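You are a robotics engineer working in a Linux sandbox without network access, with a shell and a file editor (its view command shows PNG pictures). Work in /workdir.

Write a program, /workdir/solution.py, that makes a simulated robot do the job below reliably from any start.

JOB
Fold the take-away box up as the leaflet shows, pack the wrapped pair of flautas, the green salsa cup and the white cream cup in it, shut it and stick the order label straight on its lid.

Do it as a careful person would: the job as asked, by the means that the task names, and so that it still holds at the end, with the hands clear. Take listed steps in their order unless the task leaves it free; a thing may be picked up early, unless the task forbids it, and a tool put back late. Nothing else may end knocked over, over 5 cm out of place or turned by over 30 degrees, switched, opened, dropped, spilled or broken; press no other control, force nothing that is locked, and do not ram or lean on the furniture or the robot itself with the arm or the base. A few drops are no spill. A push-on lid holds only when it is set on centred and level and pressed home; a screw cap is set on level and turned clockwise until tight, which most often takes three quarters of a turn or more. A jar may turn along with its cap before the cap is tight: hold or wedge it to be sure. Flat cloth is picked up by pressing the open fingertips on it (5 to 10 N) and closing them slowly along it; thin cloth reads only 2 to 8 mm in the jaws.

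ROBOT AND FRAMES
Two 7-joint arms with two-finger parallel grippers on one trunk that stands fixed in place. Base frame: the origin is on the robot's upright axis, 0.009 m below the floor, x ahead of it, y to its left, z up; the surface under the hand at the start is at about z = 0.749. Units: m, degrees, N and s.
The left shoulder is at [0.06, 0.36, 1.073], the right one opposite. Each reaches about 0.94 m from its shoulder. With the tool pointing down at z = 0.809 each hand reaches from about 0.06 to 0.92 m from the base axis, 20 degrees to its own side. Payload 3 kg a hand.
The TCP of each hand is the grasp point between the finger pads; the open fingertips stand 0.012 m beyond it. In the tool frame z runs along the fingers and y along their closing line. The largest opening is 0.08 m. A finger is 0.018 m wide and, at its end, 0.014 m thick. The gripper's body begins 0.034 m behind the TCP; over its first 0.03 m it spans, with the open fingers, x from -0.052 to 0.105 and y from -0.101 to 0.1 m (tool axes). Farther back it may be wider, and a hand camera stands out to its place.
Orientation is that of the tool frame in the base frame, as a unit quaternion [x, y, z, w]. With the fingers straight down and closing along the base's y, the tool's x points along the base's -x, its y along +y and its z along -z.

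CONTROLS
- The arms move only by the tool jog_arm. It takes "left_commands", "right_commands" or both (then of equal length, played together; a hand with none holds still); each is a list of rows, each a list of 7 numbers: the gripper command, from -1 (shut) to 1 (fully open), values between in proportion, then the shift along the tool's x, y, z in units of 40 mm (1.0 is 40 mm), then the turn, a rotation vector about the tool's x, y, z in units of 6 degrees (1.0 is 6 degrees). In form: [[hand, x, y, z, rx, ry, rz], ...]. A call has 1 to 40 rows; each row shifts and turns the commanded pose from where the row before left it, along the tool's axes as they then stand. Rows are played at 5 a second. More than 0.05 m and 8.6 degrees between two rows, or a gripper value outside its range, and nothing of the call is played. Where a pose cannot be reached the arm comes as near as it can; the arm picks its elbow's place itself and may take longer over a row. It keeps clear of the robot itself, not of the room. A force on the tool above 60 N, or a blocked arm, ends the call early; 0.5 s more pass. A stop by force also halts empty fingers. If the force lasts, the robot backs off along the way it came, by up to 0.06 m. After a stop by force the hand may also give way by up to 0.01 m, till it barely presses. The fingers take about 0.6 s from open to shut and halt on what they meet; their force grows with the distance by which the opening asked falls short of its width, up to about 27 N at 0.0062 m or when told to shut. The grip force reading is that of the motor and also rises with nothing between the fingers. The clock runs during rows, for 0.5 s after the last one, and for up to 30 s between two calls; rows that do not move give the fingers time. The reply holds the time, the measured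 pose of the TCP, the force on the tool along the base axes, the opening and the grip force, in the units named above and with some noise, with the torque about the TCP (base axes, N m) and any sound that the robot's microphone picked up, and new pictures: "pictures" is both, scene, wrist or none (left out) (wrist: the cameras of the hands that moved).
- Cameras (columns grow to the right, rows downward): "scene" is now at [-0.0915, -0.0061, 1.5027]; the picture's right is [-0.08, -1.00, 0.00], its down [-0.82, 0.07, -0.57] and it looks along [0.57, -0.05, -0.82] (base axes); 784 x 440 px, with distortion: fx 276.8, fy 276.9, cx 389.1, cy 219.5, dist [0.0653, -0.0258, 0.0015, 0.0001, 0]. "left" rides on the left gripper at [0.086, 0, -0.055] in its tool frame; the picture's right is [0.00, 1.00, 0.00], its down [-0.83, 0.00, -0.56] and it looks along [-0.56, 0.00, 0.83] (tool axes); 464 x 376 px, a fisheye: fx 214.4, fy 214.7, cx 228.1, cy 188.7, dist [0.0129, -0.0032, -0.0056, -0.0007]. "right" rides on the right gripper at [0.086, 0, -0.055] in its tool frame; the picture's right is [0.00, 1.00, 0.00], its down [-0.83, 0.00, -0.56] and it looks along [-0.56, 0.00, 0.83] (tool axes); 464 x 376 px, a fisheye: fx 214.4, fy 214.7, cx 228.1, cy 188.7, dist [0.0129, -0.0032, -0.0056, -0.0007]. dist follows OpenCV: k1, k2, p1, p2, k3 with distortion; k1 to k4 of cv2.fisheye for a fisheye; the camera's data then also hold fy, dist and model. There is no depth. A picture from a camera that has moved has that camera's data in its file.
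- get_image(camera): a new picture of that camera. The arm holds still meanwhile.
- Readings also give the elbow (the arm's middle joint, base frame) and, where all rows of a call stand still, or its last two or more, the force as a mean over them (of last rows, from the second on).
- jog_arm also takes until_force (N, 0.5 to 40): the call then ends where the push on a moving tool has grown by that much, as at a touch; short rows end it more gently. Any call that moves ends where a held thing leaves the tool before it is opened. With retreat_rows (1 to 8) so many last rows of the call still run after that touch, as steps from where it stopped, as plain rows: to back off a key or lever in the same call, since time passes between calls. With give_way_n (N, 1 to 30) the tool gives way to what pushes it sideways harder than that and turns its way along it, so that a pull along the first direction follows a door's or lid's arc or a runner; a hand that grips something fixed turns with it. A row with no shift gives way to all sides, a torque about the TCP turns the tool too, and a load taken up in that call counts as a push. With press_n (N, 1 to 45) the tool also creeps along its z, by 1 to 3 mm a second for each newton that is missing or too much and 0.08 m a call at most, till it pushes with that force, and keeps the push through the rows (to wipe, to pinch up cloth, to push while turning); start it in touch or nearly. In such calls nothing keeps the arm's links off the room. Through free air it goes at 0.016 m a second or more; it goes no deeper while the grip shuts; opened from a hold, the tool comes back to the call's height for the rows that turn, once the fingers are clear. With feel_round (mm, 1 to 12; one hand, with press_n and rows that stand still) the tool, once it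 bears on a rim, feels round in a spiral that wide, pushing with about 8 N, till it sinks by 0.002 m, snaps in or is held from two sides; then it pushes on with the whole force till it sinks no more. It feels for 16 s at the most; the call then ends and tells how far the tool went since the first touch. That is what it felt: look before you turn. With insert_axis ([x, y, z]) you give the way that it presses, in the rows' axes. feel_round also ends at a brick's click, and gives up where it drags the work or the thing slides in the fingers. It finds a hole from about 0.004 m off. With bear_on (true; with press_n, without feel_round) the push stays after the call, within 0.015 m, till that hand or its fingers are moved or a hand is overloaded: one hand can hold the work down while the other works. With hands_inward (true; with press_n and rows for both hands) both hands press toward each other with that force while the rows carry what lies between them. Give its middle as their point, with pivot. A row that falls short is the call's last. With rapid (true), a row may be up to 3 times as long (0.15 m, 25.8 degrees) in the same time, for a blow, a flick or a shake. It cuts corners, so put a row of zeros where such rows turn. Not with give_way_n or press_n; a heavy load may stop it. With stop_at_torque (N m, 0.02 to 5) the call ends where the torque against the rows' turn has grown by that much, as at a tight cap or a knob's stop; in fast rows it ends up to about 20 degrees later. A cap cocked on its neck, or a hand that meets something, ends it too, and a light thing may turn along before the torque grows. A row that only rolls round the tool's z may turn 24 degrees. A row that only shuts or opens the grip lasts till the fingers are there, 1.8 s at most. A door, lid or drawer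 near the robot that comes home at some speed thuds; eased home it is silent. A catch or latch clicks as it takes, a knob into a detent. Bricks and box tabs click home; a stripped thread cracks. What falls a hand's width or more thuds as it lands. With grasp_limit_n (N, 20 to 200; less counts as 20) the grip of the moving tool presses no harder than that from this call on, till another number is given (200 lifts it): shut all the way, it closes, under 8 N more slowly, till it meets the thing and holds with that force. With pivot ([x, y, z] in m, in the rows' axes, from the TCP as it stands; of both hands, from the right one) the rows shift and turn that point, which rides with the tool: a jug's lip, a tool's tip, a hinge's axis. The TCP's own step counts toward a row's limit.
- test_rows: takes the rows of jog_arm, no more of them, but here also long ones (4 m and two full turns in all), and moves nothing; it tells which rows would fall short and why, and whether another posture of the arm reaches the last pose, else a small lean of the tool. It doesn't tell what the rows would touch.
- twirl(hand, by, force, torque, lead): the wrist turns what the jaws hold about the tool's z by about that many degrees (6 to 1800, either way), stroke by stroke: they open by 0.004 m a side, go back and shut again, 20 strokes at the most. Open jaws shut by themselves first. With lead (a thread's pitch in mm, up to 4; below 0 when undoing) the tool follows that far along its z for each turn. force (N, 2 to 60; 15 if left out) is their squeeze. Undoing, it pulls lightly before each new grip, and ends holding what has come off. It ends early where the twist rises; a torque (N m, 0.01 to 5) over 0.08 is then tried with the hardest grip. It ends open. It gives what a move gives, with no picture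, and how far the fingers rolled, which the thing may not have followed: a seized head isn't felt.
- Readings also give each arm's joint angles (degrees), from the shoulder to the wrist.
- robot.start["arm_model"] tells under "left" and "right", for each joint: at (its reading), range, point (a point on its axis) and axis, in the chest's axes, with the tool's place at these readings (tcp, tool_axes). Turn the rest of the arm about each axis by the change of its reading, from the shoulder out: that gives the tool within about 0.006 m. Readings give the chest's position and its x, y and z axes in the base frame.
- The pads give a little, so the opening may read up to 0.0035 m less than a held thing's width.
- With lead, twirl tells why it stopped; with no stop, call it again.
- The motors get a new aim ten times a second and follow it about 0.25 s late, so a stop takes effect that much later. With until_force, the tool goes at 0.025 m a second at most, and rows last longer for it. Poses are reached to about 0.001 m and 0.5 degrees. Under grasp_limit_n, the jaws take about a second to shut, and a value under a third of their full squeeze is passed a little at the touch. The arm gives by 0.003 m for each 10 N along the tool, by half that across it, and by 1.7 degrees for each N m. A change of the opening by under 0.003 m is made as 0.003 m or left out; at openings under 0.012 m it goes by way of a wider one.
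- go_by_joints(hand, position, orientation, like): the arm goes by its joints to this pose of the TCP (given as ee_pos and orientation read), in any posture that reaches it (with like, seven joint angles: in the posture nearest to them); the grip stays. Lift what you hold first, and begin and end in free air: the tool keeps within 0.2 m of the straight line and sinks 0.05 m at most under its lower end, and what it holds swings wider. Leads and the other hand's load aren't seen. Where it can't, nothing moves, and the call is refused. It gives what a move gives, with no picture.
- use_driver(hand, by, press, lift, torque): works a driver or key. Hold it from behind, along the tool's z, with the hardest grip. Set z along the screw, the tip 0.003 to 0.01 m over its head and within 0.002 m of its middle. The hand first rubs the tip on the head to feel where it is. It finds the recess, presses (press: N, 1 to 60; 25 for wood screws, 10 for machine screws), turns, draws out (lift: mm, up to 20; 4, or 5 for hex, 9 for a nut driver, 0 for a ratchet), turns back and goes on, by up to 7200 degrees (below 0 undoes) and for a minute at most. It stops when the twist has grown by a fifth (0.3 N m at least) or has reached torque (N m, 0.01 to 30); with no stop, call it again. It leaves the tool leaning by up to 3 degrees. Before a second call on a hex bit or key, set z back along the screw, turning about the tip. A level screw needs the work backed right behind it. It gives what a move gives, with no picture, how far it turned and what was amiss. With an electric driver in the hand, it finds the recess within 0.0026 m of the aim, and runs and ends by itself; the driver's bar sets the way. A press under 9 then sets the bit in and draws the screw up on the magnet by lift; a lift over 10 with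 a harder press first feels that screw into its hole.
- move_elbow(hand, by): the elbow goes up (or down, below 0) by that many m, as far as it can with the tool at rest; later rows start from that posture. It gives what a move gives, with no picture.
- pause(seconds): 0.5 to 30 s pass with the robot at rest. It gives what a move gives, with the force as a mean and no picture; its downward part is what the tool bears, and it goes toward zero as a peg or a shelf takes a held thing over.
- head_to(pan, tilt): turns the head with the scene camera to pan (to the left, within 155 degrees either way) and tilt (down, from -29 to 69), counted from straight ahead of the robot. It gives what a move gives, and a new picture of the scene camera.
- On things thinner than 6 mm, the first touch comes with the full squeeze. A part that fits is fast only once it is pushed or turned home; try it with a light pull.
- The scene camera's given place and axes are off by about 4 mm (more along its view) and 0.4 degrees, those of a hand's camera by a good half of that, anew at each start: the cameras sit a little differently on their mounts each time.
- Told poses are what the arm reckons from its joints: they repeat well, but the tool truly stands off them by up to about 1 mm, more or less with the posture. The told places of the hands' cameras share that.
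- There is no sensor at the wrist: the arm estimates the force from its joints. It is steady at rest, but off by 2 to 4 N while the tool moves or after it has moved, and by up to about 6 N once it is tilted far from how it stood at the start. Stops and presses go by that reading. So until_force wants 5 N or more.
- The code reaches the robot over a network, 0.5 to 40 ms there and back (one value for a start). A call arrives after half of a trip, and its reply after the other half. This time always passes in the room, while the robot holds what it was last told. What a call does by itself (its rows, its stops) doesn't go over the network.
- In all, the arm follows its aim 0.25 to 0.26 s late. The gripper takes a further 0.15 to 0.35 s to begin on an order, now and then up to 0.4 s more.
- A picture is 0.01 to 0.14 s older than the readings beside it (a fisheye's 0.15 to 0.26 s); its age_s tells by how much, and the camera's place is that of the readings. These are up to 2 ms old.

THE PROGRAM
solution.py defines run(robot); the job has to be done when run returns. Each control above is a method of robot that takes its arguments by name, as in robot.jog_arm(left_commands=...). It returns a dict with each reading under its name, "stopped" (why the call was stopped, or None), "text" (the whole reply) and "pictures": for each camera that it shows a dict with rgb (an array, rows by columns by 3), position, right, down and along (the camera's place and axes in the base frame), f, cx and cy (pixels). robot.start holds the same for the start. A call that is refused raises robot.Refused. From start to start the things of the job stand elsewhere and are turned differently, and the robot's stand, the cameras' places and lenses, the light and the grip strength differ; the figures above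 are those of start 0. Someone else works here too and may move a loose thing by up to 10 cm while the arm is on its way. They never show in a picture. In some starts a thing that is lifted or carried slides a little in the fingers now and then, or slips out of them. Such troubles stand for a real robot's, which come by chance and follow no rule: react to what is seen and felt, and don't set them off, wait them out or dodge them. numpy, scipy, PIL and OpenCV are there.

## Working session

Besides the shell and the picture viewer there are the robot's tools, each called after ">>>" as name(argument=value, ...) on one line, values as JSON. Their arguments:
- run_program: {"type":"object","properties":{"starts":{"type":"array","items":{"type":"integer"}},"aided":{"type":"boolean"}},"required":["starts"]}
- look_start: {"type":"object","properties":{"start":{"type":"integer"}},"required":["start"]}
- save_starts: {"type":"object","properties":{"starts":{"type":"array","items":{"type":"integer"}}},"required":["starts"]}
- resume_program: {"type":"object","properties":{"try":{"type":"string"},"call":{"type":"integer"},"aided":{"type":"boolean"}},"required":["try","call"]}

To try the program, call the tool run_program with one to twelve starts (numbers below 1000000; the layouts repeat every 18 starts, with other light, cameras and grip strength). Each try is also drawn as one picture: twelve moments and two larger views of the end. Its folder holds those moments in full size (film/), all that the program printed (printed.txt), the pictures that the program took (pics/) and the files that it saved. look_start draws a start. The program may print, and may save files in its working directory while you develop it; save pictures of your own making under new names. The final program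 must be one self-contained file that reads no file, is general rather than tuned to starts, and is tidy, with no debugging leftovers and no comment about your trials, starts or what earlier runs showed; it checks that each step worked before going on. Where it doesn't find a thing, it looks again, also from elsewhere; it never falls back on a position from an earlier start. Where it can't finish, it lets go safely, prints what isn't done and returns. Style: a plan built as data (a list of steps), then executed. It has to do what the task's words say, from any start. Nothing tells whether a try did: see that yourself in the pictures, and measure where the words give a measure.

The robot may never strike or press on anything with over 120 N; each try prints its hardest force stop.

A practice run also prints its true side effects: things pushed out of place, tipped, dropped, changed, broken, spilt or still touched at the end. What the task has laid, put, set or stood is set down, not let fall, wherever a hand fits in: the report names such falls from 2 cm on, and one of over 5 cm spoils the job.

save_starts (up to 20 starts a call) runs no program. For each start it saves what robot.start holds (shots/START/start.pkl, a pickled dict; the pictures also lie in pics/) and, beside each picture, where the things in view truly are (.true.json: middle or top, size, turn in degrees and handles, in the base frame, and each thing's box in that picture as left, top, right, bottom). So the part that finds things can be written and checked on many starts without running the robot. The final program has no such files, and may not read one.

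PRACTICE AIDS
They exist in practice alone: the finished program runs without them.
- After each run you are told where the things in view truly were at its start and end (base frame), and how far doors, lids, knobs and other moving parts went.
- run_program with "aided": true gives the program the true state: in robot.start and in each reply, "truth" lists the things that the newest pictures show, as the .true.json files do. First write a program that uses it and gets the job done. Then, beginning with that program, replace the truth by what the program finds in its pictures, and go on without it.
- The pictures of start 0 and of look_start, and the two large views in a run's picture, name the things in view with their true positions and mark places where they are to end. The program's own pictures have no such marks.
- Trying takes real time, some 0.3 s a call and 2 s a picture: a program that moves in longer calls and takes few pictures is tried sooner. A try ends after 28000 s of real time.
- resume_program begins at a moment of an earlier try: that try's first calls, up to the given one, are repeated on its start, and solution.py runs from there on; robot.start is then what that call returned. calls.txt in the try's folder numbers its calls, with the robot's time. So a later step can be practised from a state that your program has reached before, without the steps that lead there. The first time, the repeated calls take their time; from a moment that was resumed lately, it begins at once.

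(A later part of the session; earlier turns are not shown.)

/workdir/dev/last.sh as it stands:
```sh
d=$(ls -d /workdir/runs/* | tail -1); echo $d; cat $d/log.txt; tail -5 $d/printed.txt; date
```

```bash
/workdir/dev/last.sh
```

```text
/workdir/runs/018_start14
t63.5 R [   0.  -181.1   57.6] -> [  -0.6 -180.8   57.2] e0.2 FL [-3.1  4.2 32.6] FR [ 0.3 -0.1 -0.9] 
       box [-0.1 -0.9  1. ] -97.0 RIW=6.3 ROW=36.5 RWT=20.6
       box [-0.1 -0.9  1. ] -97.0 RIW=6.3 ROW=36.5 RWT=20.6
t85.0 L [ 0. 20. 50.] -> [-1.7 18.4 37.9] e0.6 FL [2.7 0.7 1.1] FR [-0.4  0.4 -0.3] 
   RESYNC [13.0, 32.2, 21.1, 125.3, 65.2, 22.9, 52.7]
t86.1 L [ 0. 72. 15.] -> [ 0.3 72.8 15.7] e0.3 FL [1.6 0.6 2.3] FR [-0.2  0.4 -0.5] 
t87.4 L [ 0. 72.  0.] -> [ 0.6 72.   7.8] e0.4 FL [-4.5  1.1 22.8] FR [-0.4  0.6 -0.6] 
t88.3 R [   0. -215.  110.] -> [  -0.2 -215.3  109.8] e0.2 FL [-3.5  1.1 21.5] FR [-1.  -0.  -1.3] 
t91.3 R [   0. -215.  110.] -> [   0.3 -215.1  110.5] e0.4 FL [-3.8  0.8 22.3] FR [-1.   0.1  0.5] 
t92.2 R [   0.  -210.6   57.1] -> [   0.  -211.    57.1] e0.2 FL [-4.7  1.3 23.6] FR [-2.  -1.4  1.4] 
t95.7 R [  0.  -83.3  95.3] -> [ -0.3 -84.2  96.1] e0.1 FL [-3.7  0.7 22.6] FR [ 0.3 -0.1  1.1] 
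       box [-0.2  0.1  1. ] -97.0 RIW=9.2 ROW=86.1 RWT=29.2
t99.2 R [   0.  -170.4   71.5] -> [  -0.4 -170.6   71.9] e0.1 FL [-3.6  0.7 22.5] FR [-0.6  0.3  1. ] 
       box [-0.2  0.1  1. ] -97.0 RIW=6.3 ROW=42 RWT=20.6
t102.7 R [  0.  -83.3  95.3] -> [ -0.2 -84.   95.6] e0.1 FL [-3.4  0.5 22.4] FR [-0.4 -2.8  1.5] 
       box [-0.2  0.1  1. ] -97.0 RIW=8.4 ROW=87.1 RWT=27.7
t106.3 R [   0.  -170.4   71.5] -> [  -0.6 -170.6   72.7] e0.1 FL [-3.2  0.5 22.2] FR [-0.3  0.6  1.5] 
       box [-0.2  0.1  1. ] -97.0 RIW=6.3 ROW=44.9 RWT=20.6
t109.8 R [  0.  -83.3  95.3] -> [ -0.3 -83.9  95.9] e0.1 FL [-3.1  0.6 22.3] FR [-2.6 -1.4  1. ] 
       box [-0.2  0.1  1. ] -97.0 RIW=8.1 ROW=87.4 RWT=27.2
t143.8 R [   0.  -170.4   71.5] -> [  -0.5 -170.4   72.4] e0.1 FL [-2.1  0.4 21.9] FR [-0.3  0.7  0.4] 
       box [0.8 0.2 1. ] -97.0 RIW=6.3 ROW=49.1 RWT=20.7
t147.3 R [  0.  -66.3  49.9] -> [ -0.2 -67.2  50.7] e0.2 FL [-2.   0.4 21.8] FR [-0.2 -1.3  1.7] 
       box [0.8 0.2 1. ] -97.0 RIW=13.6 ROW=61.1 RWT=125.4
t150.9 R [   0.  -156.6   82.1] -> [  -0.3 -157.3   83.7] e0.1 FL [-1.9  0.5 21.8] FR [-1.  -0.1  1.6] 
       box [0.8 0.2 1. ] -97.0 RIW=6.4 ROW=49.7 RWT=65.7
t154.4 R [  0.  -48.8  31.8] -> [ -0.2 -49.9  32.8] e0.2 FL [-1.8  0.4 21.8] FR [-1.1  1.1  1.6] 
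       box [0.8 0.2 1. ] -97.0 RIW=12.1 ROW=51.3 RWT=130.4
t157.9 R [   0.  -149.1   86.5] -> [  -0.6 -150.1   87.9] e0.2 FL [-1.7  0.5 21.8] FR [ 1.2 -0.1 -0.9] 
       box [0.8 0.2 1. ] -97.0 RIW=3.9 ROW=22.9 RWT=49.4
t161.4 R [  0.  -42.7  18. ] -> [ -0.5 -43.6  18.8] e0.2 FL [-1.6  0.4 21.8] FR [ 0.2 -1.2  2. ] 
       box [0.8 0.2 1. ] -97.0 RIW=6.5 ROW=31.1 RWT=81.6
       box [0.8 0.2 1. ] -97.0 RIW=6.5 ROW=31.1 RWT=81.6
t165.0 R [   0.  -133.2   93.1] -> [  -0.  -134.    93.9] e0.1 FL [-1.6  0.4 21.8] FR [ 0.2 -1.5  0.7] 
       box [0.8 0.2 1. ] -97.0 RIW=4.7 ROW=26.5 RWT=57.5
       box [0.8 0.2 1. ] -97.0 RIW=4.7 ROW=26.6 RWT=57.5
       box [0.8 0.2 1. ] -97.0 RIW=4.7 ROW=26.6 RWT=57.5
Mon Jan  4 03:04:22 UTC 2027
```

```bash
cd /workdir; ls; cat dev/lib2.py; cat dev/cam.py; cat dev/kin.py; cat dev/last.sh
```

```text
dev
pics
runs
shots
solution.py
start0
tmp
import numpy as np, cv2, time, pickle
from scipy.spatial.transform import Rotation as Rot, Slerp
np.set_printoptions(precision=1, suppress=True, linewidth=200)
DOWN = Rot.from_quat([0, 1, 0, 0])
def rx(a): return Rot.from_euler('x', a, degrees=True)
def ry(a): return Rot.from_euler('y', a, degrees=True)
def rz(a): return Rot.from_euler('z', a, degrees=True)
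def sin(a): return np.sin(np.radians(a))
def cos(a): return np.cos(np.radians(a))
def pose(r, h): return np.array(r[h + '_ee_pos']), Rot.from_quat(r[h + '_orientation'])
def rows_between(p0, R0, p1, R1, g, n):
    out = []
    rv = (R0.inv() * R1).as_rotvec() / n
    R = R0
    for i in range(n):
        d = R.inv().apply((p1 - p0) / n)
        out.append([g, *(d / 0.04), *(np.degrees(rv) / 6)])
        R = R * Rot.from_rotvec(rv)
    return [[float(v) for v in r] for r in out]
LOG = open('log.txt', 'w')
def log(*a): print(*a, file=LOG, flush=True)
class SystemExit_(Exception): pass
def G(w): return w / 40 - 1
def run(robot):
    try: main(robot)
    except SystemExit_: log('ABORT')
class Bot:
    """positions in mm in the box frame, of the point `tip` (tool mm)"""
    def __init__(s, robot):
        s.robot = robot; s.last = robot.start; s.o = np.zeros(3); s.F = rz(0)
        s.g = {h: (1 if s.last[h + '_gripper_width'] > 0.07 else -1) for h in ('left', 'right')}
        s.sync()
    def sync(s, hands=('left', 'right')):
        if not hasattr(s, 'cmd'): s.cmd = {}
        for h in hands: s.cmd[h] = pose(s.last, h)
    def frame(s, x, y, z, yaw): s.o = np.array([x, y, z]); s.F = rz(yaw)
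    def where(s, h, tip=(0, 0, 12)):
        p, R = pose(s.last, h)
        return s.F.inv().apply(p + R.apply(np.array(tip) / 1000) - s.o) * 1000
    def force(s, h): return s.F.inv().apply(s.last.get(h + '_mean force', s.last[h + '_force']))
    def rows(s, h, pts, step=45, tip=(0, 0, 12), turn=8):
        p0, R0 = s.cmd[h]; rows = []; t = np.array(tip) / 1000
        for q, R in pts:
            R = s.F * R; q = s.o + s.F.apply(np.array(q, float) / 1000); q0 = p0 + R0.apply(t)
            n = max(1, int(np.ceil(max(np.linalg.norm(q - q0) * 1000 / step, np.degrees((R0.inv() * R).magnitude()) / turn))))
            rv = (R0.inv() * R).as_rotvec(); Ra = R0
            for i in range(1, n + 1):
                Ri = Ra * Rot.from_rotvec(rv * i / n); pi = q0 + (q - q0) * i / n - Ri.apply(t)
                rows += rows_between(p0, R0, pi, Ri, s.g[h], 1); p0, R0 = pi, Ri
        s.cmd[h] = (p0, R0)
        return rows
    def path(s, h, pts, g=None, step=45, tip=(0, 0, 12), wait=0, turn=8, **kw):
        if g is not None: s.g[h] = g
        rows = s.rows(h, pts, step, tip, turn) + [[s.g[h], 0, 0, 0, 0, 0, 0]] * wait
        for k in range(0, len(rows), 40):
            s.last = s.robot.jog_arm(**{h + '_commands': rows[k:k + 40]}, **kw)
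            if s.last['stopped']: break
        err = np.degrees((pose(s.last, h)[1].inv() * s.cmd[h][1]).magnitude())
        log('t%.1f' % s.last['t'], h[0].upper(), np.array(pts[-1][0], float), '->', s.where(h, tip), 'e%.1f' % err, 'FL', s.force('left'), 'FR', s.force('right'), s.extra())
        if s.last['stopped'] and 'as much as was asked' not in s.last['stopped']: raise SystemExit_
        if s.last['stopped']: s.sync()
        elif np.linalg.norm(pose(s.last, h)[0] - s.cmd[h][0]) > 0.012 or err > 6: log('   RESYNC', s.last[h + '_joint angles']); s.sync([h])
        return s.last
    def extra(s):
        known = ('t:', 'left_', 'right_', 'chest', 'head', 'left joints', 'right joints')
        return ' | '.join(l[:150] for l in s.last['text'].split('\n') if not l.startswith(known)).replace('the force on the tool changed by as much as was asked; the commanded pose now lies on the row', 'TOUCH')
    def go(s, h, p, R, **kw): return s.path(h, [(p, R)], **kw)
    def look(s, cam='scene'):
        r = s.robot.get_image(camera=cam); s.truth(r); return r
    def truth(s, r=None):
        o = []
        for t in (r or s.last).get('truth', []):
            if t['name'] == 'take-away box': o.append('box %s %s tilt %s' % (s.F.inv().apply(np.array(t['centre']) - s.o) * 1000, t.get('yaw'), t.get('tilt')))
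            if 'now' in t and abs(t['now']) > 0.5: o.append('%s=%g' % (''.join(w[0] for w in t['name'].split()[2:]).upper(), t['now']))
        log('      ', ' '.join(o[:1] + sorted(o[1:])).replace(' tilt 0', ''))
    def ang(s, name):
        for t in s.last.get('truth', []):
            if 'now' in t and ''.join(w[0] for w in t['name'].split()[2:]).upper() == name: return t['now']
    def boxpos(s):
        for t in s.last.get('truth', []):
            if t['name'] == 'take-away box': return s.F.inv().apply(np.array(t['centre']) - s.o) * 1000
import numpy as np, cv2, json
def load(path):
    c=json.load(open(path.replace('.png','.json')))
    c={k:(np.array(v) if isinstance(v,list) else v) for k,v in c.items()}
    c['rgb']=cv2.imread(path)[...,::-1].copy(); return c
def project(c,P):
    d=np.asarray(P,float)-c['position']
    x,y,z=d@c['right'],d@c['down'],d@c['along']
    k=c['dist']
    if c['model']=='fisheye':
        r=np.hypot(x,y)+1e-12; t=np.arctan2(r,z); t2=t*t
        s=t*(1+t2*(k[0]+t2*(k[1]+t2*(k[2]+t2*k[3]))))/r
        a,b=x*s,y*s
    else:
        z=np.maximum(z,1e-3);x,y=x/z,y/z; r2=x*x+y*y; s=1+r2*(k[0]+r2*(k[1]+r2*k[4]))
        a=x*s+2*k[2]*x*y+k[3]*(r2+2*x*x); b=y*s+k[2]*(r2+2*y*y)+2*k[3]*x*y
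    return np.stack([c['f']*a+c['cx'],c['fy']*b+c['cy']],-1)
def rect(c,o,ax,ay,xr,yr,res):
    xs=np.arange(xr[0],xr[1],res); ys=np.arange(yr[0],yr[1],res)
    X,Y=np.meshgrid(xs,ys)
    P=np.array(o)+X[...,None]*np.array(ax)+Y[...,None]*np.array(ay)
    uv=project(c,P).astype(np.float32)
    return cv2.remap(c['rgb'],uv[...,0],uv[...,1],cv2.INTER_CUBIC)
import numpy as np, pickle, cv2
from scipy.spatial.transform import Rotation as Rot
from scipy.spatial import ConvexHull
# Franka modified DH
DH=[(0,.333,0),(0,0,-90),(0,.316,90),(.0825,0,90),(-.0825,.384,-90),(0,0,90),(.088,0,90)]
BASE={'left':np.array([.06,.36,.74]),'right':np.array([.06,-.36,.74])}
SG={'left':np.array([-1,1,-1,-1,-1,-1,-1]),'right':np.array([1,1,1,-1,1,-1,1])}
OFF=np.array([0,0,0,0,0,180,45.])
def to_q(h,read): return np.radians(SG[h]*np.array(read)+OFF)
def to_read(h,q): return (np.degrees(q)-OFF)*SG[h]
def frames(h,q):
    T=np.eye(4); T[:3,3]=BASE[h]; out=[T]
    for (a,d,al),t in zip(DH,q):
        ca,sa=np.cos(np.radians(al)),np.sin(np.radians(al)); c,s=np.cos(t),np.sin(t)
        T=T@np.array([[c,-s,0,a],[s*ca,c*ca,-sa,-d*sa],[s*sa,c*sa,ca,d*ca],[0,0,0,1]]); out.append(T)
    E=np.eye(4); E[:3,:3]=Rot.from_euler('z',135,degrees=True).as_matrix(); E[2,3]=.207
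    out.append(T@E); return out
if __name__=='__main__':
  np.set_printoptions(precision=4,suppress=True)
  for i in (0,3):
    s=pickle.load(open(f'/workdir/shots/{i}/start.pkl','rb'))
    for h in BASE:
        T=frames(h,to_q(h,s['arm_model'][h]['at']))
        print(h,T[-1][:3,3],s[h+'_ee_pos'],Rot.from_matrix(T[-1][:3,:3]).as_quat(),T[4][:3,3],s[h+'_elbow'],s['arm_model'][h]['range'][6])
  for h,r in (('left',[3.2, 36.9, 24.7, 125.3, 51.1, 18.2, -122.3]),('right',[79.6, 29.8, -24.3, 140.4, 44.8, 16.8, 20.5])):
        T=frames(h,to_q(h,r)); print(T[-1][:3,3],Rot.from_matrix(T[-1][:3,:3]).as_quat())
d=$(ls -d /workdir/runs/* | tail -1); echo $d; cat $d/log.txt; tail -5 $d/printed.txt; date
```

View /workdir/start0/pics/000_scene.png

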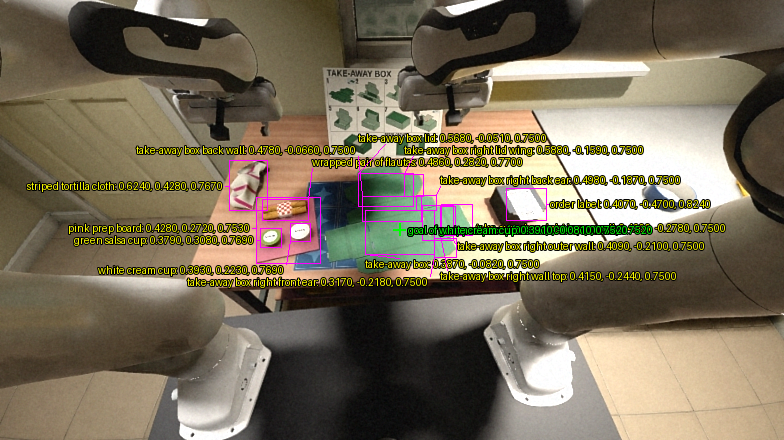

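```bash
cd /workdir; ls tmp runs; cat dev/r2.py; cat dev/r1.py; cat shots/14/pics/*scene*.true.json | head -c 6000
```

```text
runs:
002_start4
004_start14
005_start14
006_start14
007_start14
008_start14
009_start14
010_start14
011_start14
012_start14
013_start14
014_start17
015_start14
016_start14
017_start14
018_start14

tmp:
g.png
m.png
s0.png
s1.png
s2.png
s3.png
s4.png
s5.png
import sys; sys.path.insert(0,'dev')
from cam import *
import pickle
ims=[]
for i in range(18):
    c=pickle.load(open(f'shots/{i}/start.pkl','rb'))['pictures']['scene']
    z=json.load(open(f'shots/{i}/pics/000_scene.true.json'))['things'][0]['foot_top_z'][0]
    im=rect(c,[0,0,z],[0,-1,0],[-1,0,0],(-0.72,0.78),(-1.05,-0.15),0.0033)
    cv2.putText(im,str(i),(5,20),0,0.7,(255,255,0),2)
    cv2.drawMarker(im,(int(0.72/.0033),int(0.55/.0033)),(255,0,0),0,8)
    ims.append(im)
ims+= [ims[0]*0]*2
cv2.imwrite('tmp/m.png',np.vstack([np.hstack(ims[k:k+4]) for k in range(0,20,4)])[...,::-1])
import sys; sys.path.insert(0,'dev')
from cam import *
import glob
# precise geometry from the truth of all starts
acc={}
for i in range(18):
    th={}
    for f in glob.glob(f'shots/{i}/pics/*.true.json'):
        for t in json.load(open(f))['things']: th[t['name']]=t
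    b=th['take-away box']; c=np.array(b['centre'][:2]); a=np.radians(b['yaw']+90)
    best=None
    for n,d in (('tuck flap',0),('lid',0),('left inner wall',90),('right inner wall',-90)):
        if 'take-away box '+n in th:
            q=np.array(th['take-away box '+n]['centre'][:2])-c; best=np.arctan2(q[1],q[0])-np.radians(d); break
    a=best
    M=np.array([[np.cos(a),np.sin(a)],[-np.sin(a),np.cos(a)]])
    for n,t in th.items():
        if 'pivot' in t:
            for k in ('pivot','centre','handles'):
                if k in t: acc.setdefault((n[14:],k),[]).append(M@(np.array(t[k]).ravel()[:2]-c))
    g=lambda n:(th[n]['centre'][:2],th[n]['yaw']) if n in th else None
    print(i,b['centre'],b['yaw']+90,b['size'],'fl',g('wrapped pair of flautas'),th['wrapped pair of flautas']['size'],'cup',th['green salsa cup']['size'][1:],'board',g('pink prep board'),'label',g('order label'),th['order label']['size'][:2],'leaf',g('box leaflet'))
for k in sorted(acc): print(k,(np.mean(acc[k],0)*1000).round(1),(np.std(acc[k],0)*1000).round(1),len(acc[k]))
a=np.radians(13.9); U=np.array([np.cos(a),np.sin(a),0]); V=np.array([-np.sin(a),np.cos(a),0])
outs=[]
for n,xr,yr in (('009',(-0.02,0.26),(-0.14,0.14)),('010',(-0.02,0.18),(-0.33,-0.05))):
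    c=load(f'runs/002_start4/pics/{n}_right.png')
    res=0.0003
    im=rect(c,[0.425,-0.015,0.7473],-V,-U,xr,yr,res)
    im=np.clip(im.astype(float)*1.3,0,255).astype(np.uint8)
    for x in np.arange(xr[0],xr[1],0.02):
        px=int(round((x-xr[0])/res)); im[::3,px]=255; cv2.putText(im,str(int(round(-x*1000))),(px+2,12),0,0.4,(255,255,0))
    for y in np.arange(-0.32,0.14,0.02):
        px=int(round((y-yr[0])/res))
        if 0<=px<im.shape[0]: im[px,::3]=255; cv2.putText(im,str(int(round(-y*1000))),(2,px-2),0,0.4,(255,255,0))
    outs.append(im[:930])
cv2.imwrite('tmp/m.png',np.hstack(outs)[...,::-1])
{"time_s": 0.0, "things": [{"name": "take-away box", "centre": [0.506, -0.002, 0.741], "size": [0.196, 0.123, 0.003], "yaw": -96.0, "tilt": 0, "foot_top_z": [0.74, 0.743], "box": [357, 206, 425, 245]}, {"name": "wrapped pair of flautas", "centre": [0.502, 0.328, 0.76], "size": [0.132, 0.05, 0.026], "yaw": -78.0, "tilt": 0, "foot_top_z": [0.747, 0.773], "box": [257, 210, 307, 231]}, {"name": "take-away box inside", "top": [0.509, -0.003, 0.743], "size": [0.152, 0.096], "yaw": -96.0}, {"name": "green salsa cup", "centre": [0.4, 0.346, 0.76], "size": [0.057, 0.057, 0.025], "yaw": -78.0, "tilt": 0, "foot_top_z": [0.747, 0.773], "box": [255, 238, 278, 258]}, {"name": "white cream cup", "centre": [0.415, 0.272, 0.76], "size": [0.057, 0.057, 0.025], "yaw": -78.0, "tilt": 0, "foot_top_z": [0.747, 0.773], "box": [284, 234, 305, 254]}, {"name": "order label", "centre": [0.583, -0.401, 0.815], "size": [0.076, 0.114, 0.0], "yaw": -75.0, "tilt": 0, "foot_top_z": [0.814, 0.816], "box": [504, 176, 547, 207]}, {"name": "take-away box right wall top", "centre": [0.487, -0.166, 0.741], "moves": "turns", "axis": [-0.99, 0.11, 0.0], "pivot": [0.487, -0.162, 0.741], "now": 0.0, "shut_open":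 [90.0, 0.0], "box": [444, 215, 447, 246]}, {"name": "take-away box right outer wall", "centre": [0.491, -0.131, 0.741], "moves": "turns", "axis": [-0.99, 0.11, 0.0], "pivot": [0.494, -0.1, 0.741], "now": 0.0, "shut_open": [90.0, 0.0], "box": [422, 212, 445, 247]}, {"name": "take-away box right inner wall", "centre": [0.483, -0.2, 0.741], "handles": [[0.48, -0.223, 0.741]], "moves": "turns", "axis": [-0.99, 0.11, 0.0], "pivot": [0.487, -0.169, 0.741], "now": 0.0, "shut_open": [90.0, 0.0], "box": [447, 215, 469, 247]}, {"name": "take-away box left inner wall", "centre": [0.528, 0.196, 0.741], "handles": [[0.531, 0.219, 0.741]], "moves": "turns", "axis": [0.99, -0.11, 0.0], "pivot": [0.524, 0.165, 0.741], "now": 0.0, "shut_open": [90.0, 0.0], "box": [314, 203, 342, 234]}, {"name": "pink prep board", "centre": [0.447, 0.317, 0.743], "size": [0.162, 0.203, 0.008], "yaw": -78.0, "tilt": 0, "foot_top_z": [0.74, 0.747], "box": [252, 208, 312, 273]}, {"name": "take-away box right back ear", "centre": [0.583, -0.134, 0.741], "handles": [[0.576, -0.155, 0.741]], "moves": "turns", "axis": [-0.99, 0.11, 0.0], "pivot": [0.588, -0.107, 0.741], "now": 0.0, "shut_open": [90.0, 0.0], "box": [424, 197, 442, 213]}, {"name": "take-away box left wall top", "centre": [0.524, 0.162, 0.741], "moves": "turns", "axis": [0.99, -0.11, 0.0], "pivot": [0.524, 0.158, 0.741], "now": 0.0, "shut_open": [90.0, 0.0], "box": [334, 204, 344, 235]}, {"name": "take-away box left outer wall", "centre": [0.52, 0.127, 0.741], "moves": "turns", "axis": [0.99, -0.11, 0.0], "pivot": [0.517, 0.096, 0.741], "now": 0.0, "shut_open": [90.0, 0.0], "box": [335, 204, 364, 238]}, {"name": "take-away box right front ear", "centre": [0.401, -0.113, 0.741], "handles": [[0.402, -0.136, 0.741]], "moves": "turns", "axis": [-0.99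, 0.11, 0.0], "pivot": [0.402, -0.086, 0.741], "now": -0.0, "shut_open": [90.0, 0.0], "box": [420, 245, 441, 263]}, {"name": "take-away box left front ear", "centre": [0.428, 0.13, 0.741], "handles": [[0.435, 0.151, 0.741]], "moves": "turns", "axis": [0.99, -0.11, 0.0], "pivot": [0.423, 0.103, 0.741], "now": -0.0, "shut_open": [90.0, 0.0], "box": [335, 236, 358, 254]}]}
```

```bash
cd /workdir; python dev/r2.py; python dev/r1.py | head -18
```

```text
0 [0.387, -0.082, 0.75] 10.0 [0.196, 0.123, 0.003] fl ([0.486, 0.282], -81.0) [0.132, 0.05, 0.026] cup [0.058, 0.025] board ([0.428, 0.272], -81.0) label ([0.407, -0.47], -85.0) [0.076, 0.114] leaf None
1 [0.5, -0.256, 0.743] 28.0 [0.196, 0.123, 0.003] fl ([0.57, 0.17], -91.0) [0.132, 0.05, 0.026] cup [0.054, 0.025] board ([0.516, 0.171], -91.0) label ([0.431, -0.565], -98.0) [0.076, 0.114] leaf None
2 [0.484, -0.249, 0.751] -30.0 [0.196, 0.123, 0.003] fl ([0.453, 0.158], 64.0) [0.132, 0.05, 0.026] cup [0.057, 0.024] board None label ([0.526, -0.589], -68.0) [0.076, 0.114] leaf None
3 [0.405, -0.004, 0.738] -22.0 [0.196, 0.123, 0.003] fl ([0.313, 0.335], 85.0) [0.132, 0.05, 0.026] cup [0.05, 0.026] board ([0.37, 0.33], 85.0) label ([0.51, -0.446], -47.0) [0.076, 0.114] leaf None
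4 [0.425, -0.015, 0.746] 14.0 [0.196, 0.123, 0.003] fl ([0.558, 0.384], -82.0) [0.132, 0.05, 0.026] cup [0.052, 0.025] board ([0.504, 0.377], -82.0) label ([0.485, -0.372], -89.0) [0.076, 0.114] leaf ([0.891, -0.002], -90.0)
5 [0.393, -0.104, 0.746] -31.0 [0.196, 0.123, 0.003] fl ([0.416, 0.273], 8.0) [0.132, 0.05, 0.026] cup [0.053, 0.026] board ([0.423, 0.22], 8.0) label ([0.417, -0.53], -77.0) [0.076, 0.114] leaf None
6 [0.438, -0.119, 0.732] 45.0 [0.196, 0.123, 0.003] fl ([0.424, 0.421], -25.0) [0.132, 0.05, 0.026] cup [0.058, 0.024] board ([0.402, 0.373], -25.0) label ([0.381, -0.426], -105.0) [0.076, 0.114] leaf ([0.855, -0.06], -82.0)
7 [0.571, -0.103, 0.742] -58.0 [0.196, 0.123, 0.003] fl ([0.519, 0.273], 2.0) [0.132, 0.05, 0.026] cup [0.051, 0.026] board ([0.521, 0.217], 2.0) label ([0.439, -0.562], -115.0) [0.076, 0.114] leaf None
8 [0.448, -0.156, 0.75] 51.0 [0.196, 0.123, 0.003] fl ([0.579, 0.287], -91.0) [0.132, 0.05, 0.026] cup [0.059, 0.024] board ([0.521, 0.288], -91.0) label ([0.404, -0.467], -87.0) [0.076, 0.114] leaf None
9 [0.531, 0.013, 0.749] 34.0 [0.196, 0.123, 0.003] fl ([0.447, 0.337], 107.0) [0.132, 0.05, 0.026] cup [0.057, 0.024] board ([0.501, 0.353], 107.0) label ([0.5, -0.428], -59.0) [0.076, 0.114] leaf None
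10 [0.503, -0.11, 0.74] -31.0 [0.196, 0.123, 0.003] fl ([0.575, 0.247], -94.0) [0.132, 0.05, 0.026] cup [0.052, 0.023] board None label ([0.492, -0.474], -126.0) [0.076, 0.114] leaf None
11 [0.479, 0.01, 0.746] -48.0 [0.196, 0.123, 0.003] fl ([0.495, 0.356], -100.0) [0.132, 0.05, 0.026] cup [0.053, 0.026] board ([0.438, 0.366], -100.0) label ([0.518, -0.478], -58.0) [0.076, 0.114] leaf None
12 [0.587, -0.03, 0.735] -29.0 [0.196, 0.123, 0.003] fl ([0.617, 0.378], -74.0) [0.132, 0.05, 0.026] cup [0.059, 0.026] board ([0.565, 0.363], -74.0) label ([0.573, -0.389], -72.0) [0.076, 0.114] leaf None
13 [0.533, 0.114, 0.746] -44.0 [0.196, 0.123, 0.003] fl ([0.5, 0.517], -22.0) [0.132, 0.05, 0.026] cup [0.052, 0.024] board ([0.48, 0.468], -22.0) label ([0.533, -0.37], -63.0) [0.076, 0.114] leaf None
14 [0.506, -0.002, 0.741] -6.0 [0.196, 0.123, 0.003] fl ([0.502, 0.328], -78.0) [0.132, 0.05, 0.026] cup [0.057, 0.025] board ([0.447, 0.317], -78.0) label ([0.583, -0.401], -75.0) [0.076, 0.114] leaf None
15 [0.488, -0.171, 0.737] 28.0 [0.196, 0.123, 0.003] fl ([0.589, 0.214], 85.0) [0.132, 0.05, 0.026] cup [0.054, 0.025] board ([0.643, 0.209], 85.0) label ([0.495, -0.491], -102.0) [0.076, 0.114] leaf None
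16 [0.429, -0.102, 0.738] -6.0 [0.196, 0.123, 0.003] fl ([0.469, 0.309], -12.0) [0.132, 0.05, 0.026] cup [0.057, 0.027] board ([0.458, 0.258], -12.0) label ([0.426, -0.557], -72.0) [0.076, 0.114] leaf None
17 [0.583, -0.175, 0.742] 6.0 [0.196, 0.123, 0.003] fl ([0.595, 0.194], -101.0) [0.132, 0.05, 0.026] cup [0.054, 0.025] board ([0.543, 0.204], -101.0) label ([0.576, -0.539], -102.0) [0.076, 0.114] leaf None
```

```bash
cd /workdir; python dev/r2.py; cp tmp/m.png tmp/layouts.png; ls runs/002_start4/pics
```

```text
000_left.json
000_left.png
000_right.json
000_right.png
000_scene.json
000_scene.png
001_right.json
001_right.png
002_right.json
002_right.png
003_right.json
003_right.png
005_right.json
005_right.png
006_right.json
006_right.png
007_right.json
007_right.png
009_right.json
009_right.png
010_right.json
010_right.png
011_right.json
011_right.png
013_right.json
013_right.png
014_right.json
014_right.png
015_right.json
015_right.png
015_scene.json
015_scene.png
```

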